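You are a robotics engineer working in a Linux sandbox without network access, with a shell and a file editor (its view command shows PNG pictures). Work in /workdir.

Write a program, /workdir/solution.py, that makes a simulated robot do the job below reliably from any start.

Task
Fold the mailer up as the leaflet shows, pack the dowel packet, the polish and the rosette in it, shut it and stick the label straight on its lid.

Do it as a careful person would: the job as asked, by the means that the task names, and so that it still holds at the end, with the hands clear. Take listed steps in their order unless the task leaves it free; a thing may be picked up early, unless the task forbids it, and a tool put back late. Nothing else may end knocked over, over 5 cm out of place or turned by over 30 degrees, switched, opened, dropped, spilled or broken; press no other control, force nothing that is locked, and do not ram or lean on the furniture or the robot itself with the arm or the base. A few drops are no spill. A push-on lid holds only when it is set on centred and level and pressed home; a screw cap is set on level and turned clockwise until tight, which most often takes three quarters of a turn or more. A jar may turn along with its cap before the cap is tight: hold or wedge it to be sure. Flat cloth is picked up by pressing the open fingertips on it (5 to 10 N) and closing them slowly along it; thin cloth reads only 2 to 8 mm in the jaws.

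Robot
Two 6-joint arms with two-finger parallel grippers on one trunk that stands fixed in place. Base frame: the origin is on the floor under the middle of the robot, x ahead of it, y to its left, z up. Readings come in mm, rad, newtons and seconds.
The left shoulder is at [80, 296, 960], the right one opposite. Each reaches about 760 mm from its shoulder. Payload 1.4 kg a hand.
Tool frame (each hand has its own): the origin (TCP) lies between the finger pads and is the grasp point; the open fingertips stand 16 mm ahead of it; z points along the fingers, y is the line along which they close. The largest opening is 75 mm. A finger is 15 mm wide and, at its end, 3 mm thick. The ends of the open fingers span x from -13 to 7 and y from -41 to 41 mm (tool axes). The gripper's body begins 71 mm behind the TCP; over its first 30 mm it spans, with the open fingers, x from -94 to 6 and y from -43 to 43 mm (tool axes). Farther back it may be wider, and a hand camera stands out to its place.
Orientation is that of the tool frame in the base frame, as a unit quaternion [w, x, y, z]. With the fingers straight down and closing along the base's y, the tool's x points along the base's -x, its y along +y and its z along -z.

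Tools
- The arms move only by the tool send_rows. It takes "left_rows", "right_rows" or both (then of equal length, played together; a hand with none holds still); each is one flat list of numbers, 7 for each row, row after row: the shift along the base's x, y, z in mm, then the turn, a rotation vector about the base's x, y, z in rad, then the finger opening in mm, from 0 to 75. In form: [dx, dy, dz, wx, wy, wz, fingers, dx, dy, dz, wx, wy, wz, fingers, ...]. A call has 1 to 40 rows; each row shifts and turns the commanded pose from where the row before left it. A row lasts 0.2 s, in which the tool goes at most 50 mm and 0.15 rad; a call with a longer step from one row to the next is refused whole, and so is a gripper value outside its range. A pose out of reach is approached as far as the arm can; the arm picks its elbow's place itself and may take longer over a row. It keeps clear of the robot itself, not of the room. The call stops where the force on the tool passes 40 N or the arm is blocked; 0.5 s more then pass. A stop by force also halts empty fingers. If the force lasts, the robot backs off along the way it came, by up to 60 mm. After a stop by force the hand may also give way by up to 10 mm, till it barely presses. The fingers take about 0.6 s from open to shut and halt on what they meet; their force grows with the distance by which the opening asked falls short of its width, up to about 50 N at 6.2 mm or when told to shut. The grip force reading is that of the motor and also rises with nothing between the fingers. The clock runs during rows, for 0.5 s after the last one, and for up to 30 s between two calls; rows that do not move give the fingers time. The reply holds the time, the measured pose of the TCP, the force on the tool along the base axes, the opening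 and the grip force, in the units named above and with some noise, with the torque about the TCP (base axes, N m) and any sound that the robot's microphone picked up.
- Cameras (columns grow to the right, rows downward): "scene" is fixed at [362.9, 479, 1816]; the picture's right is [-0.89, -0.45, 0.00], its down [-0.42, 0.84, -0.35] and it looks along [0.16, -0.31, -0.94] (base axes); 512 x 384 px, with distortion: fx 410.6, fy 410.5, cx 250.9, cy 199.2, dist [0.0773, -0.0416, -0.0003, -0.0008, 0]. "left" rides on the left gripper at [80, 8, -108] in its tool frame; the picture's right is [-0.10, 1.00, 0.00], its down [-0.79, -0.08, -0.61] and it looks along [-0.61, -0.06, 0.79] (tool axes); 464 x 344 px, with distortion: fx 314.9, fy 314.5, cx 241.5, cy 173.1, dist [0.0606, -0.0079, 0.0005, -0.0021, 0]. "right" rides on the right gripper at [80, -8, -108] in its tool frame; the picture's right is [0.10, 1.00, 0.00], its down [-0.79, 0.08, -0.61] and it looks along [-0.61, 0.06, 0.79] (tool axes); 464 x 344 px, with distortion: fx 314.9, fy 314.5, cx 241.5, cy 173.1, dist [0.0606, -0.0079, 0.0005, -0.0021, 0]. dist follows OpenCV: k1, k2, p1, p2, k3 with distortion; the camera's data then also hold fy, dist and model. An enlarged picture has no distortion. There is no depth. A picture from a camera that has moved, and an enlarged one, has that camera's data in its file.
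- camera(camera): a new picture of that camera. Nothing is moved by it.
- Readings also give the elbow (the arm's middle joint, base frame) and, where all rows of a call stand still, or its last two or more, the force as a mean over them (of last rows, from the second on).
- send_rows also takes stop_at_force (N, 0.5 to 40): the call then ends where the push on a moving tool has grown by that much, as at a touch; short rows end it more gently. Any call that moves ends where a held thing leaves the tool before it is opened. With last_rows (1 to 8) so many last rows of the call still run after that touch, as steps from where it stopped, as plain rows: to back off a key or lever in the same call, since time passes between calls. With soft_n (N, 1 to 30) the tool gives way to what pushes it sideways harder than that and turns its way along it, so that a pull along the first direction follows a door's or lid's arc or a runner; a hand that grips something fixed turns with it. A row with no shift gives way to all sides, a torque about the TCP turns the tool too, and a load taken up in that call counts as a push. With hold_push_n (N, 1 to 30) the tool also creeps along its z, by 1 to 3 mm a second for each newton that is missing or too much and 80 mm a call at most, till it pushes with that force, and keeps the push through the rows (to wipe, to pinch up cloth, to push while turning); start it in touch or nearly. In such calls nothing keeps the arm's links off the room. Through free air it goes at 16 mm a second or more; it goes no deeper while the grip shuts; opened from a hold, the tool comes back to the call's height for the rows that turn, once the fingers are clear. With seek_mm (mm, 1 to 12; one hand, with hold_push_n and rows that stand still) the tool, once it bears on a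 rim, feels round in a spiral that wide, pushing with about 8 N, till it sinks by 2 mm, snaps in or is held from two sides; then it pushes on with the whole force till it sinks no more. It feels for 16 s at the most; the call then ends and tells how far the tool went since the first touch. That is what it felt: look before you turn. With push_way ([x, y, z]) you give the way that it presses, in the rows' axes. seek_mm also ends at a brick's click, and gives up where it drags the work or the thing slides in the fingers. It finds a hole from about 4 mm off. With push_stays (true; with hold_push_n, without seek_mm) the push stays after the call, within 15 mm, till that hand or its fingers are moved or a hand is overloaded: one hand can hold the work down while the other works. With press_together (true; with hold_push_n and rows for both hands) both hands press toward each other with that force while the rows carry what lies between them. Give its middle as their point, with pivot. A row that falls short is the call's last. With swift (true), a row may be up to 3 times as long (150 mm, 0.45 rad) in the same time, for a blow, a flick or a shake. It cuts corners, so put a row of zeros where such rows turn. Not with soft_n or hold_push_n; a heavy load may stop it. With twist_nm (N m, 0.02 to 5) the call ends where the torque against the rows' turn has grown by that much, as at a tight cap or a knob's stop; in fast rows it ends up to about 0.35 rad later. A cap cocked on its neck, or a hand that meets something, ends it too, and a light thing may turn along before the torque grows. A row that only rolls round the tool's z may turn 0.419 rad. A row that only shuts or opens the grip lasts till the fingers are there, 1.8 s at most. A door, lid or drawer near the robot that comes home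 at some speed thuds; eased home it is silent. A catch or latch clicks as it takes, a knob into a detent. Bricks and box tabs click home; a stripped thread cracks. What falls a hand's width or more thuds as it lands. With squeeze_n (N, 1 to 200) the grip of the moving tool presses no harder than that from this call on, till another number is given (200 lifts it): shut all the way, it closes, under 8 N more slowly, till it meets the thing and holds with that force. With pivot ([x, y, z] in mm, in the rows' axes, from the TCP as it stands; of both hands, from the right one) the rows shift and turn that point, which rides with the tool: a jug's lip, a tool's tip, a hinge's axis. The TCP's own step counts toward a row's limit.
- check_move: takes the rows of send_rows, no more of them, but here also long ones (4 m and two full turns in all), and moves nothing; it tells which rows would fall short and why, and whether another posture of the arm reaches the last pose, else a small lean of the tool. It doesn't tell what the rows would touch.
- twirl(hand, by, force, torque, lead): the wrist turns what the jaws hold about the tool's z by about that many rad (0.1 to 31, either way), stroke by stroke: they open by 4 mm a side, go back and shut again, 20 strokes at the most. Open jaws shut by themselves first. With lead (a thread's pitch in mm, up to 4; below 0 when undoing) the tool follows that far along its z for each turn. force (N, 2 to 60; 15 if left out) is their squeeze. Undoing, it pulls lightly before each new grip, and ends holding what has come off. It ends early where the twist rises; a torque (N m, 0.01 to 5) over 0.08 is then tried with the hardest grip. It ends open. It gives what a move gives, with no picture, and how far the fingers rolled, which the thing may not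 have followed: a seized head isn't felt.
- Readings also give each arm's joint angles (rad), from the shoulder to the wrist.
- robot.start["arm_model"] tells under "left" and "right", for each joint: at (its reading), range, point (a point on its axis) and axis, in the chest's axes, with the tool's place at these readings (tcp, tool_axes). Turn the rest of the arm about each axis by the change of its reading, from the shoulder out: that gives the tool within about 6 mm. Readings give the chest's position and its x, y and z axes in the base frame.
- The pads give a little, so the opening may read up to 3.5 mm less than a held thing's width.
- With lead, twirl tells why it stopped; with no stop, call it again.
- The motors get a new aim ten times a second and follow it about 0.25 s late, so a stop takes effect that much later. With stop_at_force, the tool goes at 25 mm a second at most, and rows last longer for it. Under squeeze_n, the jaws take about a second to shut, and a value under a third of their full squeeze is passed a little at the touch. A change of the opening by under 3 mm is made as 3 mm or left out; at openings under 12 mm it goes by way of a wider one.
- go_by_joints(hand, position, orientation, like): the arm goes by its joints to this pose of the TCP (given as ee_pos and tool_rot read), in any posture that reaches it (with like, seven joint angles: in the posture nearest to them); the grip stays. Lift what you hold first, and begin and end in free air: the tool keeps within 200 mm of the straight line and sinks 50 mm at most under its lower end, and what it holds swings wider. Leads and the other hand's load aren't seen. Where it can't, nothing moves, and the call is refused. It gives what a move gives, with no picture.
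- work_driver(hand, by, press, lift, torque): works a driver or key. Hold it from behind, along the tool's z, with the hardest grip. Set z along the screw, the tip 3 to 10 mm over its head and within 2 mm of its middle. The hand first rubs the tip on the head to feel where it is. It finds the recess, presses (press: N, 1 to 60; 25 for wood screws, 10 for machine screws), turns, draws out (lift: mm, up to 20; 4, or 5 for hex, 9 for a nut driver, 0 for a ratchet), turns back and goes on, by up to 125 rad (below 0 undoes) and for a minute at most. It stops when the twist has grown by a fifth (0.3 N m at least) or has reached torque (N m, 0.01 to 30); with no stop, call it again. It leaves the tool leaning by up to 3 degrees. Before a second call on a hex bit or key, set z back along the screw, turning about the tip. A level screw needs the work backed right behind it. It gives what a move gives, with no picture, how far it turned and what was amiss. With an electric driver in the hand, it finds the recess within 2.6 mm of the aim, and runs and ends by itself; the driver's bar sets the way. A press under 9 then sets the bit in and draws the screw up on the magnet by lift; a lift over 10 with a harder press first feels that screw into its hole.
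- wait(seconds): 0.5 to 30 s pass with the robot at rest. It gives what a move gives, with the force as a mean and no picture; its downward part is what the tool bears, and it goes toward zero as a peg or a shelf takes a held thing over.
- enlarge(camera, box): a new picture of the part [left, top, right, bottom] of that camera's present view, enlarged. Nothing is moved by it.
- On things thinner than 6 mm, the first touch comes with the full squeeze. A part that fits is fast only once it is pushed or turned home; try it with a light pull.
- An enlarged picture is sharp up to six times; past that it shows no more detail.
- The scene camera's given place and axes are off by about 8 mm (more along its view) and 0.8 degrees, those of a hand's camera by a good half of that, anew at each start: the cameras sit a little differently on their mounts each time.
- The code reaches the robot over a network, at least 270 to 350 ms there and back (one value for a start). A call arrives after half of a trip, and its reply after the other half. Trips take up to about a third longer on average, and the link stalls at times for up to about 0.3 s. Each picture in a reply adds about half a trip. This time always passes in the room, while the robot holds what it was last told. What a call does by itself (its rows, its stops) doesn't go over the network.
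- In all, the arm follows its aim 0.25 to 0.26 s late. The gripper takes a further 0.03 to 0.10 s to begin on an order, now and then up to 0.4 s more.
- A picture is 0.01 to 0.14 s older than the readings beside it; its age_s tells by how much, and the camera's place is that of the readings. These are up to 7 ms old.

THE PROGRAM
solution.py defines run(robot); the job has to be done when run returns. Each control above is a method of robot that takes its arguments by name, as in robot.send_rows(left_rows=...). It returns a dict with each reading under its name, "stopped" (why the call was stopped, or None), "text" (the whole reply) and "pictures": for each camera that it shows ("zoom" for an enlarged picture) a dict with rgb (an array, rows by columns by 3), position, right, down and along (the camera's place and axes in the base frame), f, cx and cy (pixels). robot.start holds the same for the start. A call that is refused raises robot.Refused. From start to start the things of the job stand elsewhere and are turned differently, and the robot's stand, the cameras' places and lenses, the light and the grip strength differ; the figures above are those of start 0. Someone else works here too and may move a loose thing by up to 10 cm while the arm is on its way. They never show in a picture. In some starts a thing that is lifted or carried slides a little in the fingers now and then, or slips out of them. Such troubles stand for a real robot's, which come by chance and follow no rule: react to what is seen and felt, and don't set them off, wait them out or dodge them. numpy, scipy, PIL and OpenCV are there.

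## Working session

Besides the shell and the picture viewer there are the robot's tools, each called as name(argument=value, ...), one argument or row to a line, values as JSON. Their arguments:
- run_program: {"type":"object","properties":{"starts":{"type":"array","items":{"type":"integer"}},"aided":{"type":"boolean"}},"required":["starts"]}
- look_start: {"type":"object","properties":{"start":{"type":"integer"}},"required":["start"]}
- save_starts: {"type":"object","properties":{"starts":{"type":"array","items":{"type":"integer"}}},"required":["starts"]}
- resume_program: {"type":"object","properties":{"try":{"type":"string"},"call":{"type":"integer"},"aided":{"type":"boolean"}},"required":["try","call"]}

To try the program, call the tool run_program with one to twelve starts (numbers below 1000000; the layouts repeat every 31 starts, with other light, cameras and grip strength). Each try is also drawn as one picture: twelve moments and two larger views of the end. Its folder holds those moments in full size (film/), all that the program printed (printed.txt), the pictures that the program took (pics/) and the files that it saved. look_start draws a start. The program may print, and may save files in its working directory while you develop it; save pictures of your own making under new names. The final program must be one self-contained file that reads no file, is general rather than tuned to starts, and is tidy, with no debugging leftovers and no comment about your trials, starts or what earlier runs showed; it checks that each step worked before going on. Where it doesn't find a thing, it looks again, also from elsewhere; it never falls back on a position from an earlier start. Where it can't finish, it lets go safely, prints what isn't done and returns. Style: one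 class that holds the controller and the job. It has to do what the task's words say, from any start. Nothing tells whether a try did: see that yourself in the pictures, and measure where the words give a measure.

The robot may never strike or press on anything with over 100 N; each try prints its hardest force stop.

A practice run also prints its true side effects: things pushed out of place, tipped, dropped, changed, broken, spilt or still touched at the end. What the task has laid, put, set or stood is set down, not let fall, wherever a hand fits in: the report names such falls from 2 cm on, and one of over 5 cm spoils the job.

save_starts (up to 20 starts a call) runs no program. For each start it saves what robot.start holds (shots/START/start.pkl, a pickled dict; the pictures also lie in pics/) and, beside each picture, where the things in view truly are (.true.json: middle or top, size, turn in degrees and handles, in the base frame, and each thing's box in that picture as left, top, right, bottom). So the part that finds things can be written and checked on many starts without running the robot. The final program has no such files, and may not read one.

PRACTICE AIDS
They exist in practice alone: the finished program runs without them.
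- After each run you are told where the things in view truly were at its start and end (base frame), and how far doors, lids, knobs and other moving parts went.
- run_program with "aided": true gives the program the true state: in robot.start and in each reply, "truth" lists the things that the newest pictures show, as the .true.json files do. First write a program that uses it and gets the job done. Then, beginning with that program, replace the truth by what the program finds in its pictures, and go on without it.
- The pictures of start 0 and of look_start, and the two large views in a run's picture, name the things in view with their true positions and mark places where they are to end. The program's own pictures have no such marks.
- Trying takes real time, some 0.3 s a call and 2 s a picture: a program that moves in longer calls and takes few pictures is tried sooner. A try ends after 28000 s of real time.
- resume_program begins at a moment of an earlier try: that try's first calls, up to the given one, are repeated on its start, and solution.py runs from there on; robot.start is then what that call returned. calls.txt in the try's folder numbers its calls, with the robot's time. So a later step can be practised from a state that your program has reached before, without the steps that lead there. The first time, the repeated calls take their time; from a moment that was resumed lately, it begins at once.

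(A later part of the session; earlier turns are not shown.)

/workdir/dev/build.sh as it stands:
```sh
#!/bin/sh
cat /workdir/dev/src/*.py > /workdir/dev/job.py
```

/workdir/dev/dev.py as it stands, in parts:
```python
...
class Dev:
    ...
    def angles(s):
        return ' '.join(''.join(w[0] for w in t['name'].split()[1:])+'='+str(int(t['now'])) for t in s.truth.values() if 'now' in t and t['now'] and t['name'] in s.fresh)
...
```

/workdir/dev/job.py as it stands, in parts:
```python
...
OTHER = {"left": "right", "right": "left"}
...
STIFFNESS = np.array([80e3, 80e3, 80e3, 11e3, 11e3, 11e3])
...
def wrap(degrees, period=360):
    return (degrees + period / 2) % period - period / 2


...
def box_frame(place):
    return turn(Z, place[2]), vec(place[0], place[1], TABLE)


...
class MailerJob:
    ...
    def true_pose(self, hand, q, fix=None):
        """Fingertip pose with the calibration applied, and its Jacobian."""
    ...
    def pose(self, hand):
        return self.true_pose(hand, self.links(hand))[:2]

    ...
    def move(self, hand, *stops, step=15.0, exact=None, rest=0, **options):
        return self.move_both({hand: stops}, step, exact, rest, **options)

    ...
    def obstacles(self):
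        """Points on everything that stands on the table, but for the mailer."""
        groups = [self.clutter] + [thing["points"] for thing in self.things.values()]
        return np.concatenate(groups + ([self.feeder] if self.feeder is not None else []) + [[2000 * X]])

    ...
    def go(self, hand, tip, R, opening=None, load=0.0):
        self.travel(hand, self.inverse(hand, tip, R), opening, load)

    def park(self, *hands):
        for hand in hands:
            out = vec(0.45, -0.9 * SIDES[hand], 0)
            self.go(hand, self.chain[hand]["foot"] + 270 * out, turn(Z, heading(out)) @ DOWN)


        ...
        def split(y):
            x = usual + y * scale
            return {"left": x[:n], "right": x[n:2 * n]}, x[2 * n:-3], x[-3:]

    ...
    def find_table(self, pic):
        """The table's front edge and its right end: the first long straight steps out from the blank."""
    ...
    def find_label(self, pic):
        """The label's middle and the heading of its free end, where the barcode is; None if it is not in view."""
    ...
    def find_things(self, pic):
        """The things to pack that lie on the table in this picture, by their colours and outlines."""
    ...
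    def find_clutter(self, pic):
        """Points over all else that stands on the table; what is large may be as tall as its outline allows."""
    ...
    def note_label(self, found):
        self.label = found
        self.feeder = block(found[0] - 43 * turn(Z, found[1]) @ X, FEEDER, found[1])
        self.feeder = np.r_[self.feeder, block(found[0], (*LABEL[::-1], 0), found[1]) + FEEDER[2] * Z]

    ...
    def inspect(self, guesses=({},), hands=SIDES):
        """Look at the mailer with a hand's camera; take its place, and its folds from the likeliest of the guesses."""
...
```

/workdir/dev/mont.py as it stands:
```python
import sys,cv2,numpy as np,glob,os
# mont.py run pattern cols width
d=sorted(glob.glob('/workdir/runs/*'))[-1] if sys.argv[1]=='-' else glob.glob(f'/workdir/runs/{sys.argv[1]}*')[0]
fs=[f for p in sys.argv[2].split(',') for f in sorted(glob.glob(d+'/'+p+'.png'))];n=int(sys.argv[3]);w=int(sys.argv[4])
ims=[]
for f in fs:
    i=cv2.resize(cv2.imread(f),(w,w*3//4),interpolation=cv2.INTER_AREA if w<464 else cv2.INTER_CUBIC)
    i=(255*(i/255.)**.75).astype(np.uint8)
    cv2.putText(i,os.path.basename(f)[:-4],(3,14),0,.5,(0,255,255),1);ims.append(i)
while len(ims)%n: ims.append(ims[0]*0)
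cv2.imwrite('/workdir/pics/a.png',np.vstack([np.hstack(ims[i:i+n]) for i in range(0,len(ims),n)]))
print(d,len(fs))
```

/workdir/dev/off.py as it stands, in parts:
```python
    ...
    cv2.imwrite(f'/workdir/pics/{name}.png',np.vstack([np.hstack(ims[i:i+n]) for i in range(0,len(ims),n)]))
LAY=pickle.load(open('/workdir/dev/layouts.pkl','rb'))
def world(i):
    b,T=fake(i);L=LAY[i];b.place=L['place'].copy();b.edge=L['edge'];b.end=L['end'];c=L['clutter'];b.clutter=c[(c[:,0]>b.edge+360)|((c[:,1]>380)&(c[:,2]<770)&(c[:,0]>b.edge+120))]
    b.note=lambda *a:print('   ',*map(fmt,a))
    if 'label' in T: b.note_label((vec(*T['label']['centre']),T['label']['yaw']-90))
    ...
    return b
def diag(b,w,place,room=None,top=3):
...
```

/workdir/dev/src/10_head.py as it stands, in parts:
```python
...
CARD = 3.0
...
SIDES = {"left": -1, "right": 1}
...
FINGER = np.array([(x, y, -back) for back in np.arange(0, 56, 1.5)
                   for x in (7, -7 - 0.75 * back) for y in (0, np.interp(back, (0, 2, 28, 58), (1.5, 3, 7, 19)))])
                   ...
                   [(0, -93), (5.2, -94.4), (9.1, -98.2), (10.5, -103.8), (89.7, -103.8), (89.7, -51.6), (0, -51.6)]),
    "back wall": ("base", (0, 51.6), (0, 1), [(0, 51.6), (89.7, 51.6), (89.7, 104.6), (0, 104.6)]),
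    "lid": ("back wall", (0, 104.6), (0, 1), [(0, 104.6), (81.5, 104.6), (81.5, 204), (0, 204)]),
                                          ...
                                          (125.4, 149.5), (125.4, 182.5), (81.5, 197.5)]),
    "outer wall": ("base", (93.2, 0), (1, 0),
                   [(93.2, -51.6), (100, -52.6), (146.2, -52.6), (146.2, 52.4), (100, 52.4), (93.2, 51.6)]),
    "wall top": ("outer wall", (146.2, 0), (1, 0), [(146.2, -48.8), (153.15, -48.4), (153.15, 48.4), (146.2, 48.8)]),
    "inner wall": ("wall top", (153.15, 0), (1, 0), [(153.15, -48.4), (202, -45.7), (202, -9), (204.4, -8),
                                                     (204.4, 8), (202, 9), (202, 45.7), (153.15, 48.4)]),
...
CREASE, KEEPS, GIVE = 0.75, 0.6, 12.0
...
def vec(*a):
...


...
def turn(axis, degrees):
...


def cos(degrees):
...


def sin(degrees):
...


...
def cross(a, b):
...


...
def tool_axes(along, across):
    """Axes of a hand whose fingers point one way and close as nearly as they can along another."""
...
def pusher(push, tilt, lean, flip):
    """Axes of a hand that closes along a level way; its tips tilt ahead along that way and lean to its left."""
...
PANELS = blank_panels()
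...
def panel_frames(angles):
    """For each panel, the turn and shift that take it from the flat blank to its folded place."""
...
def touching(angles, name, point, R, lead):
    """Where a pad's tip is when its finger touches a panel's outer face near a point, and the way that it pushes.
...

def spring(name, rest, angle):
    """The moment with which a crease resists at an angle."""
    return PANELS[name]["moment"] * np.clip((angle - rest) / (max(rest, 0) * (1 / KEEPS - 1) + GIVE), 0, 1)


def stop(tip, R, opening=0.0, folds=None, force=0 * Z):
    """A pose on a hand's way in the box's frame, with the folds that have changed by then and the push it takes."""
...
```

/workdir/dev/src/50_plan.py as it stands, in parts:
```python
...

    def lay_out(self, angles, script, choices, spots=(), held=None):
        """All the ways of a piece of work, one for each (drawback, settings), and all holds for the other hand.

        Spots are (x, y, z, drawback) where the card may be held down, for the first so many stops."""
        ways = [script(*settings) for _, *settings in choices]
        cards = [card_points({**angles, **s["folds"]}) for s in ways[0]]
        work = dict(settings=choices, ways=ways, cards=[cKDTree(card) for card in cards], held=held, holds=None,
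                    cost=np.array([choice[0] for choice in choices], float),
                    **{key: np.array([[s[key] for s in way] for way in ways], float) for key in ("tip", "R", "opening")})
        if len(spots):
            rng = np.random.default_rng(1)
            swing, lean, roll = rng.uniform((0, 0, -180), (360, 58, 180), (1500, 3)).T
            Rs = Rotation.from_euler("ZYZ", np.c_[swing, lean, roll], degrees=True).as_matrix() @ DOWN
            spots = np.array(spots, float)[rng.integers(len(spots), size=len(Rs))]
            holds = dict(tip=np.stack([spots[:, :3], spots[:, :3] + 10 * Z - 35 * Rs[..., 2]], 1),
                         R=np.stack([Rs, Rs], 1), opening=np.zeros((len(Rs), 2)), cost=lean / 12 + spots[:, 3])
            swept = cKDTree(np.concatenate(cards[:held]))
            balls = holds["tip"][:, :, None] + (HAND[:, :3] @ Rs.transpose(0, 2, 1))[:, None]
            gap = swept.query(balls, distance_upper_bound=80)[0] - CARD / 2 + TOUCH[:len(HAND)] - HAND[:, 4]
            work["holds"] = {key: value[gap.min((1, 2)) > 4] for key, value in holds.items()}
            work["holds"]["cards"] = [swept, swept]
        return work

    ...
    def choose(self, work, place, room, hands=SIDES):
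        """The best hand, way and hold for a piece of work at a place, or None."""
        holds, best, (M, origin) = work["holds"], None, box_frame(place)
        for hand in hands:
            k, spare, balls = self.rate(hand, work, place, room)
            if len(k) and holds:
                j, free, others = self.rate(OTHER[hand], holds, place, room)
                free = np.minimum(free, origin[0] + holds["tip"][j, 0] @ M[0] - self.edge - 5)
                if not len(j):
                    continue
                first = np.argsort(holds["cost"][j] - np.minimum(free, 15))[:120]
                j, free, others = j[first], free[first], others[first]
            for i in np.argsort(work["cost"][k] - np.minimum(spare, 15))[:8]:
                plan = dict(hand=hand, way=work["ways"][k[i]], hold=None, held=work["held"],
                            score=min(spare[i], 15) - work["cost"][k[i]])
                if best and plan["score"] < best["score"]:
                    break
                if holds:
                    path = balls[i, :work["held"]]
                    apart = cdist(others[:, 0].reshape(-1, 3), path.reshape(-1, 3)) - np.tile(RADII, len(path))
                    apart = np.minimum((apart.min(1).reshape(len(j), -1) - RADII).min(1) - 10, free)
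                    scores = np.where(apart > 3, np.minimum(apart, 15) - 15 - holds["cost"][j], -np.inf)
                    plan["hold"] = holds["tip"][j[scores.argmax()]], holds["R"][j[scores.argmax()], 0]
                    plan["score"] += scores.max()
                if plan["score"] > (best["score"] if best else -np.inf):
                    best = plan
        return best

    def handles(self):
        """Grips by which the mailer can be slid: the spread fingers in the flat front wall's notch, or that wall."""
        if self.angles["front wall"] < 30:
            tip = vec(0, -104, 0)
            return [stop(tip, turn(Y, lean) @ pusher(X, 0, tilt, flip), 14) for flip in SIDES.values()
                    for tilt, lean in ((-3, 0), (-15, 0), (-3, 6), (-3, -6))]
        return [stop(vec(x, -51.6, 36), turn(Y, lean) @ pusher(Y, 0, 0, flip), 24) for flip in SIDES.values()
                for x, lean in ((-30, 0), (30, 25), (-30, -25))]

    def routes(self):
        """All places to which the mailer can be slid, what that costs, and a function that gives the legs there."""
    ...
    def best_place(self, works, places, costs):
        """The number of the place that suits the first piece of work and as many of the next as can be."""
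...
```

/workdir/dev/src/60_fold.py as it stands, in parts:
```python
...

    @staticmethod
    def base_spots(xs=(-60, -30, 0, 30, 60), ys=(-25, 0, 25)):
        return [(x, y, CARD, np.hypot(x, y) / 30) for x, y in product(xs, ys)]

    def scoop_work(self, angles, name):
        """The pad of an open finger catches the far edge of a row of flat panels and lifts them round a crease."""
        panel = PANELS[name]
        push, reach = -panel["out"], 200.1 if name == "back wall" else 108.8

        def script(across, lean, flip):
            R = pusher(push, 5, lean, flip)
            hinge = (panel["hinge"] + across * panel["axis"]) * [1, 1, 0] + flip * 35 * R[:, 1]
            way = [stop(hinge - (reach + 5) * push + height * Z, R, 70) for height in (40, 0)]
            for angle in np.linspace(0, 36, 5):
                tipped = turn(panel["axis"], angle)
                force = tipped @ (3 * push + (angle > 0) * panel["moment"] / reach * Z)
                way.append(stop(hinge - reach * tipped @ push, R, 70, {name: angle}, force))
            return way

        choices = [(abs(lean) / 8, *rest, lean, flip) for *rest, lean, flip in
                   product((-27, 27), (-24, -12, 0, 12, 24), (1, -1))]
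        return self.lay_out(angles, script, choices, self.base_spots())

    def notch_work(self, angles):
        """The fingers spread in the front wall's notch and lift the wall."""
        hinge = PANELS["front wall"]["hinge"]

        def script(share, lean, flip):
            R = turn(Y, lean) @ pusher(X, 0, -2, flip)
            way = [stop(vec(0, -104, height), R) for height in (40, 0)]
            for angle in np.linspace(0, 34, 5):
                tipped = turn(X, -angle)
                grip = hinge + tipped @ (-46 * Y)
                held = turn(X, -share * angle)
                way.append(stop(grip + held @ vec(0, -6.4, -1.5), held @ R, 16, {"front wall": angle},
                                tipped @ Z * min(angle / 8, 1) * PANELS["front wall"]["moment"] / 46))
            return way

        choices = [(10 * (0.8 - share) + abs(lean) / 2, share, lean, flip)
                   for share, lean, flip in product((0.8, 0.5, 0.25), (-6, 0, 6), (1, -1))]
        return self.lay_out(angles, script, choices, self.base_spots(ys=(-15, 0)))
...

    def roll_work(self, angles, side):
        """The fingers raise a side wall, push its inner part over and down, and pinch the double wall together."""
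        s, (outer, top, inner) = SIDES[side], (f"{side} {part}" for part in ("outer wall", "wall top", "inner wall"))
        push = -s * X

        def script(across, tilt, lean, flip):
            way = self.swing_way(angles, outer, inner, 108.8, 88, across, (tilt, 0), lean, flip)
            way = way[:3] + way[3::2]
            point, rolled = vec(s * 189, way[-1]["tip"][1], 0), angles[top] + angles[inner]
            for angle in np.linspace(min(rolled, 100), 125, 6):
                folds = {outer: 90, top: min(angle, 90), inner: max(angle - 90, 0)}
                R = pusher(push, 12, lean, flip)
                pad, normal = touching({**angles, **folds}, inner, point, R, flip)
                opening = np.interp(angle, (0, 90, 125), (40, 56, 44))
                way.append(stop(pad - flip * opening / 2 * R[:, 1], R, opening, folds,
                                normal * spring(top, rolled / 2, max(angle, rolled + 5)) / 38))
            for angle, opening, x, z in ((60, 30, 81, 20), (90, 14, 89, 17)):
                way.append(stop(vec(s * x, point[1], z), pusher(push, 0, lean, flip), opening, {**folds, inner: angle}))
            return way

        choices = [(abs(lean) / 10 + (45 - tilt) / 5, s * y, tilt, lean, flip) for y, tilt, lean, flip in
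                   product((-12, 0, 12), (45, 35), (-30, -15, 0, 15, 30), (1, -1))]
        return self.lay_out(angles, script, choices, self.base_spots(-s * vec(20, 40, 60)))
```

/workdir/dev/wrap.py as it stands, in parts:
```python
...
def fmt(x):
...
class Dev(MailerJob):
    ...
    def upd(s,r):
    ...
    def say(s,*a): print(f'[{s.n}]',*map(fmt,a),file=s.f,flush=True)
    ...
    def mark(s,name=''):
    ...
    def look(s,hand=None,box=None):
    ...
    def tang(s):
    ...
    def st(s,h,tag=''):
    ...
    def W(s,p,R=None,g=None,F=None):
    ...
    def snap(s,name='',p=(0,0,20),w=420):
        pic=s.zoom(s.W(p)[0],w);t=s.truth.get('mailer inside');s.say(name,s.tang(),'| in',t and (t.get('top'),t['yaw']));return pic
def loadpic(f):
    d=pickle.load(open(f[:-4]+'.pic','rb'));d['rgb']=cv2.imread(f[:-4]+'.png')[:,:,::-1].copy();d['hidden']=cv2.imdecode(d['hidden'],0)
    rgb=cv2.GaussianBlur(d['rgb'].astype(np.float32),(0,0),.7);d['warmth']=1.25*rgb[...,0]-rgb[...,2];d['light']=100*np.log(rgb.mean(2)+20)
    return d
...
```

```bash
cd /workdir; python3 - <<'EOF'
import re
p='dev/src/60_fold.py';s=open(p).read()
a=s.index('    @staticmethod\n    def swing_way');b=s.index('    def roll_work')
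s=s[:a]+'''    @staticmethod
    def swing_way(angles, name, top, across, tilts, lean, flip):
        """The shut fingers go under the end of a raised row of panels and push it round its first crease."""
        panel, rest, (face, reach) = PANELS[name], angles[name], ROWS[name]
        point, way = (panel["hinge"] + across * panel["axis"] + (reach - 13) * panel["out"]) * [1, 1, 0], []
        for angle in np.linspace(max(rest, np.degrees(24 / reach)), top, 10):
            R = pusher(-panel["out"], np.interp(angle, (45, 130), tilts), lean, flip)
            tip, normal = touching({**angles, name: angle}, face, point, R, 0)
            tip[2] = max(tip[2], 1.5 + sole(R))
            way.append(stop(tip, R, 0, {name: angle}, normal * spring(name, rest, angle) / (reach - 10)))
        first = way[0]
        outside = first["tip"] + np.interp(rest, (15, 60), (26, 14)) * panel["out"] + 14 * max(-cos(rest), 0) * Z
        return [stop(outside + 45 * Z + 8 * panel["out"], first["R"]), stop(outside, first["R"])] + way

    def swing_work(self, angles, name, top):
        spots = self.base_spots(ys=(-5, 10, 24)) if top < 130 else self.side_spots(angles)
        choices = [(abs(lean) / 10 + abs(tilts[0] - 45) / 5, across, tilts, lean, flip) for across, tilts, lean, flip in
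                   product((-35, 35), ((45, 45), (45, 20), (35, 0)), (-35, -15, 0, 15, 35), (1, -1))]
        return self.lay_out(angles, lambda *settings: self.swing_way(angles, name, top, *settings), choices, spots)

    def pinch_work(self, angles, name, top):
        """One finger sweeps an ear or a wing round, and the two then pinch it toward the panel that it hangs on."""
        panel, rest = PANELS[name], angles[name]
        axes, shift = panel_frames(angles)[panel["parent"]]
        out, inward = axes @ panel["out"], axes[:, 2]
        up = cross(out, inward) * np.sign(cross(out, inward)[2])
        point = vec(panel["hinge"][0], {"front wall": -78, "back wall": 78, "lid": 150}[panel["parent"]], 0)
        point += 29 * panel["out"]

        def script(slope, lean, flip):
            way = []
            for angle in np.r_[np.linspace(min(rest, 100), 125, 7), (125 + top) / 2, top]:
                R = tool_axes(-out * cos(slope) - up * sin(slope), flip * inward)
                R = turn(cross(up, inward), np.interp(angle, (70, 125), (0, lean))) @ R
                pad, normal = touching({**angles, name: angle}, name, point, R, flip)
                other = touching(angles, panel["parent"], (pad - shift) @ axes * [1, 1, 0], R, -flip)[0]
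                opening = (pad - other) @ inward / abs(R[:, 1] @ inward) + np.interp(angle, (0, 90, 125), (45, 12, 0))
                force = normal * spring(name, rest, angle) / 33 * (angle <= 125)
                way.append(stop(pad - flip * opening / 2 * R[:, 1], R, opening, {name: angle}, force))
            first = way[0]
            outside = first["tip"] + 12 * (out * sin(rest) - inward * cos(rest))
            return [stop(outside - back * first["R"][:, 2], first["R"], first["opening"]) for back in (55, 0)] + way

        choices = [(abs(slope - 45) / 15 + lean / 6, slope, lean, flip)
                   for slope, lean, flip in product((25, 35, 45, 55, 70, 85), (0, 10, 20), (1, -1))]
        return self.lay_out(angles, script, choices, self.base_spots() + self.side_spots(angles))

    def tuck_work(self, angles, top):
        """The jaws grip the tuck by a corner and turn it about its crease."""
        def script(side, slant, flip):
            R = tool_axes(vec(-side * sin(slant), -cos(slant), 0), flip * Z)
            tip, way = vec(side * 48, 222, CARD / 2), []
            for angle in np.linspace(angles["tuck"], top, 7):
                frames = panel_frames({**angles, "tuck": angle})
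                force = -frames["lid"][0][:, 2] * spring("tuck", angles["tuck"], angle) / 99
                way.append(stop(frames["tuck"][0] @ tip + frames["tuck"][1], frames["tuck"][0] @ R, 0, {"tuck": angle}))
            first = way[0]
            return [stop(first["tip"] - back * first["R"][:, 2], first["R"], 36) for back in (60, 0)] + way

        choices = [(abs(slant - 60) / 15, side, slant, flip)
                   for side, slant, flip in product((1, -1), (30, 45, 60, 70, 80), (1, -1))]
        return self.lay_out(angles, script, choices, self.base_spots() + self.side_spots(angles))

'''+s[b:]
s=s.replace('''    def scoop_work(self''','''    @staticmethod
    def side_spots(angles):
        """Where the side walls can be held down: flat on the table, or on their tops once they are rolled."""
        return [(s * x, y, z, drawback) for side, s in SIDES.items() for y in (-30, 0, 30) for x, z, drawback, ready in
                [(120, CARD, 2, angles[f"{side} outer wall"] < 4), (175, CARD, 3, angles[f"{side} outer wall"] < 4),
                 (89.7, 56, 0, angles[f"{side} inner wall"] > 80)] if ready]

    def scoop_work(self''')
s=s.replace('''push, reach = -panel["out"], 200.1 if name == "back wall" else 108.8''','''push, reach = -panel["out"], ROWS[name][1]''')
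s=s.replace('self.swing_way(angles, outer, inner, 108.8, 88, across, (tilt, 0), lean, flip)\n            way = way[:3] + way[3::2]','self.swing_way(angles, outer, 88, across, (tilt, -20), lean, flip)\n            way = way[:3] + way[3::2]')
s=s.replace('''                force = -frames["lid"][0][:, 2] * spring("tuck", angles["tuck"], angle) / 99\n''','')
open(p,'w').write(s)

p='dev/src/10_head.py';s=open(p).read()
s=s.replace('''SLOT = ''','''# Each wall with the last panel in its row, and the row's length.
ROWS = {"front wall": ("front wall", 52.2), "back wall": ("tuck", 200.1),
        "left outer wall": ("left inner wall", 108.8), "right outer wall": ("right inner wall", 108.8)}
SLOT = ''',1)
s=s.replace('''def spring(name''','''def sole(R, opening=0.0):
    """How far the fingers' lowest corner lies below the middle of their tips."""
    return -min(((FINGER * [1, s, 1] + s * opening / 2 * Y) @ R[2]).min() for s in (1, -1))


def spring(name''')
s=s.replace('''* (1 / KEEPS - 1) + GIVE), 0, 1)''','''* (1 / KEEPS - 1) + GIVE), 0.02, 1)''')
open(p,'w').write(s)

p='dev/src/50_plan.py';s=open(p).read()
s=s.replace('spots=(), held=None)','spots=())').replace(', for the first so many stops."""','."""').replace('held=held, ','').replace('cards[:held]','cards').replace(''' held=work["held"],''','').replace('balls[i, :work["held"]]','balls[i]')
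s=s.replace('''            holds = dict(tip=np.stack([spots[:, :3], spots[:, :3] + 10 * Z - 35 * Rs[..., 2]], 1),''','''            spots[:, 2] += [sole(R) for R in Rs]
            holds = dict(tip=np.stack([spots[:, :3], spots[:, :3] + 10 * Z - 35 * Rs[..., 2]], 1),''')
open(p,'w').write(s)
EOF
sh dev/build.sh
cat > /tmp/t2.py <<'EOF'
import sys; sys.path.insert(0,'/workdir/dev')
from off import *
b=world(20);A=dict(b.angles);W=[]
def add(tag,f,**upd):
    t=time.time();w=f(dict(A));W.append((tag,w));A.update({k.replace('_',' '):v for k,v in upd.items()})
add('scoop back',lambda a:b.scoop_work(a,'back wall'),back_wall=14)
add('back',lambda a:b.swing_work(a,'back wall',166),back_wall=92)
add('notch',lambda a:b.notch_work(a),front_wall=12)
add('front1',lambda a:b.swing_work(a,'front wall',120),front_wall=65)
add('front2',lambda a:b.swing_work(a,'front wall',166),front_wall=92)
for s in SIDES:
  for e in('front','back'): add(s+e,lambda a:b.pinch_work(a,f'{s} {e} ear',160),**{f'{s} {e} ear':90})
for s in SIDES:
  add('scoop '+s,lambda a:b.scoop_work(a,s+' outer wall'),**{s+' outer wall':12})
  add('roll '+s,lambda a:b.roll_work(a,s),**{s+' outer wall':90,s+' wall top':90,s+' inner wall':90})
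for s in SIDES: add(s+' wing',lambda a:b.pinch_work(a,f'{s} wing',170),**{f'{s} wing':95})
add('tuck late',lambda a:b.tuck_work(a,112),left_wing=0,right_wing=0)
add('tuck',lambda a:b.tuck_work(a,112),tuck=58)
for s in SIDES: add(s+' wing2',lambda a:b.pinch_work(a,f'{s} wing',170),**{f'{s} wing':95})
room=cKDTree([[2000,0,0]]);b.edge=200
P=[(x,y,a) for a,ys in((0,(100,250)),(-45,(150,)),(-90,(0,120,250))) for y in ys for x in(350,430,510)]
print(' '*12,*[f'{p[0]},{p[1]}'.rjust(7) for p in P])
for tag,w in W:
    t=time.time();r=[b.choose(w,vec(*p),room) for p in P]
    print(tag.ljust(12),*[(f"{p['hand'][0]}{p['score']:.0f}" if p else '-').rjust(7) for p in r],len(w['holds']['tip']))
EOF
python3 /tmp/t2.py
```

```text
             350,100 430,100 510,100 350,250 430,250 510,250 350,150 430,150 510,150   350,0   430,0   510,0 350,120 430,120 510,120 350,250 430,250 510,250
scoop back       l15     l14     l13     l12     l11      l8     l14     l10       -       -       -       -       -       -       -       -       -       - 1116
back             l-1      l3      l7       -       -      l4       -       -       -       -       -       -       -       -       -       -       -       - 272
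notch           l-13       -       -    l-11    l-13       -       -     l-5       -       -     l-5       -       -     l-5     l-5       -     l-5     l-5 231
front1            r2      r4     r-2      r3      r4       -     r-3      r5      r4       -     l-0     r-1       -     r-1      r6       -      l1      r4 59
front2           r11     r11     r11     r12      r8      r7      r9     r12     r12       -     r12     r12       -     r12     r12       -     l10     l10 578
leftfront        r-5      l1     r-1    l-11       -       -       -      l7      l8     l11     l11     l11     l11     l11     l11     l10     l10      l9 395
leftback           -       -       -       -       -       -       -       -       -       -       -       -       -       -       -       -       -       - 402
rightfront         -       -       -     l-4       -       -     r10       -       -     r11     r11     r11     r11     r11     r11     r11     r11      r2 397
rightback          -       -       -       -       -       -       -       -       -       -       -       -       -       -       -       -       -       - 404
scoop left         -     l10      l8       -      r2       -      l3      l2      l7      l3     l11      l9      l2      l9      l7     l-7     l-1     l-2 187
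roll left          -       -       -       -       -       -       -       -     l-3     l-3      l5      l5     l-3      l5      l5     l-3      l0     l-3 175
scoop right       l3       -       -      l8       -       -     r10      r5       -      r3     r10     r10      r1     r10     r10      r1     r10       - 183
roll right         -       -       -       -       -       -     r-2       -       -     r-1      r3      r3     r-1      r3      r3     r-1       -       - 153
left wing        r-3     r-5      l7       -       -      l6      l7      l9      l8     l11     l12       -     l12     l11       -      l3       -       - 254
right wing         -       -       -       -       -       -       -       -       -     r11     r12       -     r10     r10       -     r10     r10       - 249
tuck late          -       -       -       -       -       -       -       -       -       -       -       -       -       -      r6       -      r7       - 177
tuck               -       -       -       -       -       -       -       -       -       -       -       -       -       -      r9       -      r8       - 156
left wing2        l2      l2      l7       -     l-0      l6      l6      l8      l8     l10     l11       -     l11     l10       -      l8     l-1       - 203
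right wing2        -       -       -       -       -       -       -       -       -     r10     r10       -      r9      r9       -      r9      r9       - 209
```

```bash
cd /workdir; cat > /tmp/t3.py <<'EOF'
exec(open('/tmp/t2.py').read().split('room=cKDTree')[0])
b.edge=200;W=dict(W)
for tag in('leftback','tuck','notch'):
  for p in((430,120,-90),):
    print(tag,p);diag(b,W[tag],vec(*p),top=5)
EOF
python3 /tmp/t3.py | cut -c1-200
```

```text
leftback (430, 120, -90)
left 6 (0.6666666666666666, 35, 0, 1) gap 0.2 stop 8 ball 33 [-78.0, 40.0, -101.0, 0.0, 17.0] at [-204.   -2.   20.] slack 0.08 stop 0 joint 3
left 16 (3.3333333333333335, 45, 20, 1) gap 0.1 stop 10 ball 23 [-9.0, -14.0, -101.0, 0.0, 17.0] at [-141.   39.   98.] slack 0.28 stop 0 joint 3
left 14 (1.6666666666666667, 45, 10, 1) gap -1.4 stop 10 ball 23 [-9.0, -14.0, -101.0, 0.0, 17.0] at [-141.   48.   96.] slack 0.28 stop 0 joint 3
left 8 (2.3333333333333335, 35, 10, 1) gap -4.5 stop 10 ball 33 [-78.0, 40.0, -101.0, 0.0, 17.0] at [-191.   10.   15.] slack 0.08 stop 0 joint 3
left 22 (4.0, 55, 20, 1) gap -7.6 stop 9 ball 22 [-9.0, -40.0, -101.0, 0.0, 17.0] at [-134.   54.  120.] slack 0.39 stop 0 joint 3
  holds for right 92 of 402
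right 24 (1.6666666666666667, 70, 0, 1) gap 5.7 stop 1 ball 6 [-4.0, -5.0, -38.0, -1.0, 10.0] at [ 92. -49.  49.] slack -0.3 stop 0 joint 3
right 26 (3.3333333333333335, 70, 10, 1) gap 5.7 stop 1 ball 6 [-4.0, -5.0, -38.0, -1.0, 10.0] at [ 92. -49.  49.] slack -0.3 stop 0 joint 3
right 30 (2.6666666666666665, 85, 0, 1) gap 13.0 stop 8 ball 6 [-4.0, -5.0, -38.0, -1.0, 10.0] at [ 49. -42.  50.] slack -0.3 stop 0 joint 3
right 28 (5.0, 70, 20, 1) gap 5.7 stop 1 ball 6 [-4.0, -5.0, -38.0, -1.0, 10.0] at [ 92. -49.  49.] slack -0.3 stop 0 joint 3
right 34 (6.0, 85, 20, 1) gap 8.4 stop 9 ball 7 [-4.0, 5.0, -38.0, 1.0, 10.0] at [ 20. -53.  49.] slack -0.3 stop 0 joint 3
  holds for left 152 of 402
tuck (430, 120, -90)
left 16 (0.6666666666666666, -1, 70, 1) gap 9.9 stop 8 ball 13 [-30.0, 9.0, -60.0, 1.0, 13.0] at [-115.   41.  141.] slack -0.6 stop 8 joint 3
left 14 (0.0, -1, 60, 1) gap 13.8 stop 6 ball 7 [-4.0, 5.0, -38.0, 1.0, 10.0] at [-83.  12. 157.] slack -0.62 stop 8 joint 3
left 12 (1.0, -1, 45, 1) gap 12.6 stop 2 ball 7 [-4.0, 5.0, -38.0, 1.0, 10.0] at [-78.  40. 196.] slack -0.74 stop 8 joint 3
left 17 (0.6666666666666666, -1, 70, -1) gap 7.5 stop 8 ball 30 [-78.0, -40.0, -101.0, 0.0, 17.0] at [-116.  -52.   66.] slack -0.82 stop 8 joint 3
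left 15 (0.0, -1, 60, -1) gap -3.9 stop 8 ball 30 [-78.0, -40.0, -101.0, 0.0, 17.0] at [-96. -62.  62.] slack -0.85 stop 8 joint 3
  holds for right 32 of 156
right 8 (1.3333333333333333, 1, 80, 1) gap 14.3 stop 6 ball 7 [-4.0, 5.0, -38.0, 1.0, 10.0] at [ 85.  17. 156.] slack -0.08 stop 8 joint 3
right 6 (0.6666666666666666, 1, 70, 1) gap 7.5 stop 8 ball 33 [-78.0, 40.0, -101.0, 0.0, 17.0] at [116. -52.  66.] slack -0.22 stop 8 joint 3
right 5 (0.0, 1, 60, -1) gap 13.8 stop 7 ball 6 [-4.0, -5.0, -38.0, -1.0, 10.0] at [ 83.  13. 146.] slack -0.25 stop 1 joint 5
right 4 (0.0, 1, 60, 1) gap -3.9 stop 8 ball 33 [-78.0, 40.0, -101.0, 0.0, 17.0] at [ 96. -62.  62.] slack -0.31 stop 8 joint 3
right 3 (1.0, 1, 45, -1) gap 12.6 stop 5 ball 7 [-4.0, 5.0, -38.0, 1.0, 10.0] at [ 78.  13. 180.] slack -0.33 stop 8 joint 3
  holds for left 51 of 156
notch (430, 120, -90)
left 13 (8.5, 0.25, -6, -1) gap 25.3 stop 6 ball 35 [-44.0, 0.0, -182.0, 0.0, 38.0] at [-19. -20. 197.] slack 0.68 stop 6 joint 3
left 17 (8.5, 0.25, 6, -1) gap 25.1 stop 6 ball 40 (2, 0.5, 40) at [ 23. -15. 232.] slack 0.53 stop 6 joint 3
left 15 (5.5, 0.25, 0, -1) gap 25.1 stop 6 ball 35 [-44.0, 0.0, -182.0, 0.0, 38.0] at [  0. -20. 198.] slack 0.61 stop 6 joint 3
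left 7 (6.0, 0.5, -6, -1) gap -4.2 stop 6 ball 40 (2, 0.5, 40) at [-15.  12. 219.] slack 0.48 stop 6 joint 3
left 9 (3.0000000000000004, 0.5, 0, -1) gap -4.9 stop 6 ball 40 (2, 0.5, 40) at [  5.  13. 220.] slack 0.41 stop 6 joint 3
  holds for right 84 of 231
right 14 (5.5, 0.25, 0, 1) gap 10.1 stop 6 ball 39 [84.0, 0.0, -127.0, 0.0, 26.0] at [ -0.   9. 136.] slack -0.09 stop 6 joint 5
right 16 (8.5, 0.25, 6, 1) gap 10.2 stop 6 ball 39 [84.0, 0.0, -127.0, 0.0, 26.0] at [ 13.   9. 136.] slack -0.1 stop 6 joint 5
right 10 (6.0, 0.5, 6, 1) gap -4.3 stop 6 ball 39 [84.0, 0.0, -127.0, 0.0, 26.0] at [ 13.  24. 120.] slack -0.16 stop 6 joint 5
right 1 (3.0, 0.8, -6, -1) gap 23.1 stop 6 ball 41 (1, 1.0, 42) at [ 31. -17. 227.] slack -0.3 stop 0 joint 3
right 6 (6.0, 0.5, -6, 1) gap 9.8 stop 6 ball 39 [84.0, 0.0, -127.0, 0.0, 26.0] at [  8.  10. 117.] slack -0.3 stop 5 joint 3
  holds for left 142 of 231
```

```bash
cd /workdir; python3 - <<'EOF'
p='dev/src/60_fold.py';s=open(p).read()
s=s.replace('''        point = vec(panel["hinge"][0], {"front wall": -78, "back wall": 78, "lid": 150}[panel["parent"]], 0)
        point += 29 * panel["out"]

        def script(slope, lean, flip):
            way = []''','''        root = vec(panel["hinge"][0], {"front wall": -74, "back wall": 74, "lid": 150}[panel["parent"]], 0)

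        def script(reach, slope, lean, flip):
            point, way = root + reach * panel["out"], []''')
s=s.replace("angle) / 33 * (angle <= 125)","angle) / reach * (angle <= 125)")
s=s.replace('''(abs(slope - 45) / 15 + lean / 6, slope, lean, flip)
                   for slope, lean, flip in product((25, 35, 45, 55, 70, 85), (0, 10, 20), (1, -1))]''','''((29 - reach) / 2 + abs(slope - 45) / 15 + lean / 6, reach, slope, lean, flip)
                   for reach, slope, lean, flip in product((29, 22), (30, 40, 45, 55, 70), (0, 12), (1, -1))]''')
open(p,'w').write(s)
EOF
sh dev/build.sh; python3 /tmp/t2.py | grep -E 'back|wing|350'; python3 /tmp/t3.py | cut -c1-200 | head -6
```

```text
             350,100 430,100 510,100 350,250 430,250 510,250 350,150 430,150 510,150   350,0   430,0   510,0 350,120 430,120 510,120 350,250 430,250 510,250
scoop back       l15     l14     l13     l12     l11      l8     l14     l10       -       -       -       -       -       -       -       -       -       - 1116
back             l-1      l3      l7       -       -      l4       -       -       -       -       -       -       -       -       -       -       -       - 272
leftback           -       -       -       -       -       -       -       -       -     l-2     l-2       -     l-2     l-3       -     l-3       -       - 402
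rightback          -       -       -       -       -       -       -       -       -     r-1     r-1       -       -       -       -       -       -       - 404
left wing        r-2     r-8      l7       -       -      l6     l10      l9      l8     l11     l13       -     l12     l11       -      l5       -       - 254
right wing         -       -       -       -       -       -       -       -       -     r11     r12       -     r10     r10       -     r10      r9       - 249
left wing2        l2      l2      l3       -     l-0      l2      l4      l7      l7     l10     l12       -     l11     l10       -      l8       -       - 203
right wing2        -       -       -       -       -       -       -       -       -     r10     r10       -      r9      r9       -      r9      r9       - 209
leftback (430, 120, -90)
left 30 (5.5, 22, 45, 12, 1) gap 5.8 stop 10 ball 23 [-9.0, -14.0, -101.0, 0.0, 17.0] at [-148.   48.   92.] slack 0.31 stop 0 joint 3
left 24 (3.8333333333333335, 22, 40, 0, 1) gap 4.4 stop 10 ball 39 [84.0, 0.0, -127.0, 0.0, 26.0] at [-113.   41.  170.] slack 0.23 stop 0 joint 3
left 4 (0.3333333333333333, 29, 40, 0, 1) gap 2.5 stop 10 ball 39 [84.0, 0.0, -127.0, 0.0, 26.0] at [-107.   40.  170.] slack 0.2 stop 0 joint 3
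left 6 (2.3333333333333335, 29, 40, 12, 1) gap 1.5 stop 10 ball 33 [-78.0, 40.0, -101.0, 0.0, 17.0] at [-191.    9.   21.] slack 0.2 stop 0 joint 3
left 26 (5.833333333333334, 22, 40, 12, 1) gap 1.1 stop 10 ball 33 [-78.0, 40.0, -101.0, 0.0, 17.0] at [-197.    9.   21.] slack 0.23 stop 0 joint 3
```

```bash
cd /workdir; cat > dev/src/70_do.py <<'EOF'

    # ---------------------------------------------------------------- working on the card

    def at(self, tip, R=None, opening=None, force=None, **_):
        """A stop for a move, from its values in the box's frame."""
        M, origin = box_frame(self.place)
        pushes = force is not None and force.any()
        return origin + M @ tip, None if R is None else M @ R, opening, M @ force if pushes else None

    def tip(self, hand):
        M, origin = box_frame(self.place)
        return (self.pose(hand)[0] - origin) @ M

    def touch_down(self, hand, tip):
        """Lower the fingers till they bear on what lies at about this place; tells how much higher they are."""
        self.move(hand, self.at(tip + 7 * Z), step=10, exact=0.7)
        for z in np.arange(3, -9, -1.5):
            self.move(hand, self.at(tip + z * Z), step=3, rest=1)
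            if self.force(hand)[2] > 3:
                break
        return self.tip(hand)[2] - tip[2]

    def hold_down(self, hand, hold, force=12.0):
        (tip, above), R = hold
        self.go(hand, *self.at(above, R, 0)[:3])
        self.move(hand, self.at(tip + 5 * Z), step=10, exact=1.5)
        self.move(hand, self.at(tip), *(self.at(tip, force=-share * force * Z) for share in (0.3, 0.6, 1)), step=4, rest=1)

    def lift_off(self, hand, hold):
        tip, above = hold[0]
        self.move(hand, self.at(tip + 4 * Z), self.at(above), step=8)

    def follow(self, hand, way):
        """Go along a way, pushing as much harder or softer as the card turns out to need."""
        extra = 0.0
        for s in way + way[-1:]:
            planned = np.linalg.norm(s["force"])
            normal = s["force"] / max(planned, 1e-6)
            push = np.clip(planned + extra, 0.01, 1.6 * planned + 1.5)
            if self.move(hand, self.at(**{**s, "force": push * normal}), step=7, rest=1)["stopped"]:
                break
            lever = self.true_pose(hand, self.aim[hand])[2][:3].T @ box_frame(self.place)[0] @ normal
            short = (s["tip"] - self.tip(hand)) @ normal
            extra = push - planned + 0.8 * short / max(lever @ (lever / STIFFNESS), 1)
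            self.st(hand, f"{list(s['folds'].values())[0]:.0f} plan {planned:.1f} push {push:.1f} short {short:.1f}")

    def swing(self, hand, way):
        self.move(hand, self.at(**way[1]), step=10, exact=1)
        self.follow(hand, way[2:])
        self.peek()
        self.move(hand, *(self.at(**{**s, "force": None}) for s in way[-2::-1]))

    def scoop(self, hand, way):
        lift = self.touch_down(hand, way[1]["tip"] + sole(way[1]["R"], way[1]["opening"]) * Z)
        lift = (lift + sole(way[1]["R"], way[1]["opening"]) + 0.5) * Z
        way = [{**s, "tip": s["tip"] + lift} for s in way]
        self.st(hand, f"touch {lift[2]:.1f}")
        self.move(hand, self.at(**way[1]), self.at(**{**way[2], "force": None}), self.at(**way[2]), step=3, rest=2)
        self.st(hand, "loaded")
        self.peek()
        self.move(hand, *(self.at(**s) for s in way[3:]), step=5, rest=2)
        self.st(hand, "up")
        self.peek()
        away = way[-1]["tip"] - 10 * way[2]["force"]
        self.move(hand, self.at(way[-1]["tip"]), self.at(away), step=8)

    def lift_by_notch(self, hand, way):
        lift = (self.touch_down(hand, way[1]["tip"]) + 0.3) * Z
        way = [{**s, "tip": s["tip"] + lift} for s in way]
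        self.move(hand, self.at(**way[1]), self.at(**way[2]), step=1.5, rest=3)
        self.st(hand, "spread")
        self.follow(hand, way[3:])
        self.peek()
        self.move(hand, self.at(way[-1]["tip"], opening=0), self.at(way[-1]["tip"] + vec(0, -25, 25)), step=5)

    def carry_out(self, plan, action):
        """One hand holds the card down while the other works."""
        hand, hold = plan["hand"], plan["hold"]
        self.note("plan", hand, plan["settings"], plan["score"], hold[0][0], hold[1][:, 2], hold[1][:, 0])
        self.park(hand)
        self.hold_down(OTHER[hand], hold)
        self.st(OTHER[hand], "hold")
        self.go(hand, *self.at(**plan["way"][0])[:3])
        action(hand, plan["way"])
        self.lift_off(OTHER[hand], hold)

    def slide(self, hand, grip, path):
        """Take the mailer by a handle and slide it through a row of places."""
        self.park(OTHER[hand])
        tip, R = grip["tip"], grip["R"]
        self.go(hand, *self.at(tip + 45 * Z, R, 0)[:3])
        tip = tip + (self.touch_down(hand, tip) + 0.7) * Z
        self.move(hand, self.at(tip), self.at(tip, opening=18), step=1.5, rest=3)
        self.st(hand, "spread")
        stops = []
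        for self.place in uniform_filter1d(np.r_[path[:1], path, path[-1:]], 3, axis=0, mode="nearest"):
            stops.append(self.at(tip, R))
        self.move(hand, *stops, step=10, rest=2)
        self.st(hand, "slid")
        self.move(hand, self.at(tip, opening=0), self.at(tip + 45 * Z), step=6)
EOF
python3 - <<'EOF'
p='/workdir/dev/src/50_plan.py';s=open(p).read()
s=s.replace('plan = dict(hand=hand, way','plan = dict(settings=work["settings"][k[i]], hand=hand, way')
open(p,'w').write(s)
p='/workdir/dev/wrap.py';s=open(p).read()
s=s.replace('''def loadpic''','''    def peek(s,tag='peek'):
        if getattr(s,'peeking',1): s.snap(tag,w=520,p=(0,30,30))
    def check(s,guesses=({},),hands=SIDES):
        t=time.time();s.inspect(guesses,hands);s.say('seen',s.place,' '.join(f'{short(n)}={a:.0f}' for n,a in s.angles.items() if abs(a)>.5),'| true',s.tang(),s.tplace(),round(time.time()-t,1))
    def tplace(s):
        t=s.truth.get('mailer inside');m=s.truth.get('mailer');return t and (t.get('top') or t.get('centre'),t['yaw']),m and (m['centre'],m['yaw'])
    def room(s): return cKDTree(s.obstacles())
def loadpic''')
open(p,'w').write(s)
EOF
sh dev/build.sh
cat > solution.py <<'EOF'
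import sys; sys.path.insert(0,'/workdir/dev')
from wrap import *
def run(robot):
    b=Dev(robot,('024',49));b.end=-1000;b.label=None;b.feeder=None;b.things={};b.clutter=np.zeros((0,3))
    try:
        pic=b.look();b.find_table(pic);b.note_label(b.find_label(pic));b.things=b.find_things(pic);b.find_clutter(pic)
        b.say(b.edge,b.end,b.label[0],b.label[1],{n:fmt(t['middle']) for n,t in b.things.items()},len(b.clutter),b.place,b.tplace())
        t=time.time()
        A=dict(b.angles);works=[b.scoop_work(A,'back wall'),b.swing_work({**A,'back wall':14},'back wall',166)]
        places,costs,leg=b.routes();b.say('routes',len(places),time.time()-t)
        i=b.best_place(works,places,costs);b.say('best',places[i],costs[i],time.time()-t)
        hand,grip,path,last=leg(i);b.say(hand,grip['R'],path,last);b.mark()
        b.slide(hand,grip,path);b.peek();b.check();b.mark()
    except Exception: b.say(traceback.format_exc())
EOF
```

```text
(no output)
```

resume_program(
  try="024_start20",
  call=49,
  aided=true,
)

```text
start 20: the program ran to its end; ended at 241 s after 26 calls; force stops 0; side effects: none; picture: runs/036_start20/film.png
truly, at the start (base frame, mm): mailer middle [453.0, 93.0, 741.0], turned -108.0 degrees; dowel packet middle [427.0, -198.0, 750.0], turned 113.0 degrees; mailer inside top [456.0, 92.0, 743.0], turned -108.0 degrees; polish middle [323.0, -365.0, 749.0], turned -75.0 degrees; rosette middle [418.0, -281.0, 749.0], turned 3.0 degrees; label middle [587.0, -159.0, 815.0], turned -59.0 degrees; mailer right front ear middle [346.0, 10.0, 741.0], turned to -0.0 degrees (shut 90.0, open 0.0); mailer front wall middle [378.0, 117.0, 741.0], turned to 0.0 degrees (shut 90.0, open 0.0); mailer right outer wall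 middle [416.0, -21.0, 741.0], turned to -0.0 degrees (shut 90.0, open 0.0); mailer right wall top middle [407.0, -49.0, 741.0], turned to -0.0 degrees (shut 90.0, open 0.0); mailer right inner wall middle [398.0, -77.0, 741.0], turned to 0.0 degrees (shut 90.0, open 0.0); mailer left front ear middle [413.0, 224.0, 741.0], turned to -0.0 degrees (shut 90.0, open 0.0); mailer right back ear middle [492.0, -37.0, 741.0], turned to 0.0 degrees (shut 90.0, open 0.0); mailer back wall middle [527.0, 70.0, 741.0], turned to -0.0 degrees (shut 90.0, open 0.0); mailer left outer wall middle [489.0, 208.0, 741.0], turned to -0.0 degrees (shut 90.0, open 0.0); label feeder middle [624.0, -137.0, 777.0], turned -59.0 degrees
truly, at the end (base frame, mm): mailer middle [456.0, 95.0, 742.0], turned -108.0 degrees; dowel packet middle [427.0, -198.0, 750.0], turned 113.0 degrees; mailer inside top [459.0, 94.0, 743.0], turned -108.0 degrees; polish middle [323.0, -365.0, 749.0], turned -75.0 degrees; rosette middle [418.0, -281.0, 749.0], turned 3.0 degrees; label middle [587.0, -159.0, 815.0], turned -59.0 degrees; mailer right front ear middle [348.0, 12.0, 742.0], turned to 0.0 degrees (shut 90.0, open 0.0); mailer right outer wall middle [418.0, -19.0, 742.0], turned to 0.0 degrees (shut 90.0, open 0.0); mailer right wall top middle [409.0, -47.0, 742.0], turned to 0.0 degrees (shut 90.0, open 0.0); mailer right inner wall middle [400.0, -75.0, 742.0], turned to -0.0 degrees (shut 90.0, open 0.0); mailer front wall middle [382.0, 119.0, 742.0], turned to -0.0 degrees (shut 90.0, open 0.0); mailer right back ear middle [494.0, -35.0, 742.0], turned to 0.0 degrees (shut 90.0, open 0.0); mailer back wall middle [530.0, 71.0, 742.0], turned to -0.0 degrees (shut 90.0, open 0.0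); mailer right lid wing middle [572.0, -49.0, 742.0], turned to 0.0 degrees (shut 90.0, open 0.0); mailer left front ear middle [418.0, 226.0, 742.0], turned to 0.0 degrees (shut 90.0, open 0.0); mailer lid middle [603.0, 47.0, 741.0], turned to 0.0 degrees (shut 90.0, open 0.0)
truly, parts that move: mailer right front ear turns from 90 (shut) to 0 (open) degrees: -0 at the start, -0 to -0 on the way, 0 at the end; mailer front wall turns from 90 (shut) to 0 (open) degrees: 0 at the start, 0 to 0 on the way, -0 at the end; mailer right outer wall turns from 90 (shut) to 0 (open) degrees: -0 at the start, -0 to -0 on the way, 0 at the end; mailer right wall top turns from 90 (shut) to 0 (open) degrees: -0 at the start, -0 to -0 on the way, 0 at the end; mailer right inner wall turns from 90 (shut) to 0 (open) degrees: 0 at the start, 0 to 0 on the way, -0 at the end; mailer left front ear turns from 90 (shut) to 0 (open) degrees: -0 at the start, -0 to -0 on the way, 0 at the end; mailer right back ear turns from 90 (shut) to 0 (open) degrees: 0 at the start, 0 to 0 on the way, 0 at the end; mailer back wall turns from 90 (shut) to 0 (open) degrees: -0 at the start, -0 to -0 on the way, -0 at the end
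```

```bash
cd /workdir; cat > dev/l.sh <<'EOF'
#!/bin/sh
d=$(ls -d /workdir/runs/${1:-*}* | tail -1); echo $d; cut -c1-${2:-260} $d/log.txt
EOF
sh dev/l.sh "" 900
```

```text
/workdir/runs/036_start20
[50] 246.0 -538.0 [582.8, -162.0, 815.0] -150.1 {'polish': [319.3, -364.5, 749.5], 'dowel packet': [425.0, -199.5, 749.5], 'rosette': [412.8, -277.9, 749.5]} 23905 [451.5, 90.1, -108.3] (([456.0, 92.0, 743.0], -108.0), ([453.0, 93.0, 741.0], -108.0))
[50] routes 5582 12.3
[50] best 141.7 2 40
[50] best [286.5, 120.1, 199.2] 571.1 102.5
[50] left [[-0.0, -1.0, 0.1], [-1.0, 0.0, -0.1], [0.1, -0.1, -1.0]] [[451.5, 90.1, -108.3], [436.5, 105.1, -108.3], [421.5, 120.1, -108.3], [406.5, 120.1, -108.3], [391.5, 120.1, -108.3], [376.5, 120.1, -115.8], [361.5, 120.1, -123.3], [346.5, 120.1, -130.8], [331.5, 120.1, -138.3], [316.5, 120.1, -145.8], [301.5, 120.1, -153.3], [286.5, 120.1, -160.8]] True
[50] MARK  t 136.3
[63] spread l tipM [-0.4, -102.9, 2.2] err [-0.4, 1.1, 1.5] rerr 0.4 F [0.9, -0.3, -0.5] g 17.7
[64] slid l tipM [-0.9, -102.3, 3.1] err [-0.9, 1.7, 2.4] rerr 0.7 F [-1.1, 1.4, 0.0] g 17.7
[66] peek  | in ([459.0, 94.0, 743.0], -108.0)
[75] judge 94.3 105 0 0
[75] seen [455.1, 92.4, -109.4]  | true  (([459.0, 94.0, 743.0], -108.0), ([456.0, 95.0, 742.0], -108.0)) 31.0
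[75] MARK  t 240.4
```

```bash
cd /workdir; python3 dev/mont.py - 'p*' 3 600; cat runs/036*/calls.txt | tail -28 | cut -c1-150
```

```text
/workdir/runs/036_start20 6
48 135.2 s send_rows
49 136.3 s go_by_joints
50 136.5 s camera
51 168.2 s send_rows
52 175.0 s send_rows
53 177.4 s send_rows
54 179.2 s send_rows
55 180.9 s send_rows
56 182.5 s send_rows
57 184.1 s send_rows
58 185.3 s send_rows
59 186.7 s send_rows
60 188.2 s send_rows
61 189.7 s send_rows
62 190.9 s send_rows
63 194.9 s send_rows
64 201.2 s send_rows
65 204.2 s send_rows
66 204.6 s enlarge
67 209.1 s send_rows
68 209.4 s camera
69 217.5 s send_rows
70 217.8 s camera
71 224.1 s send_rows
72 232.0 s send_rows
73 232.2 s enlarge
74 240.4 s send_rows
75 240.7 s camera
```

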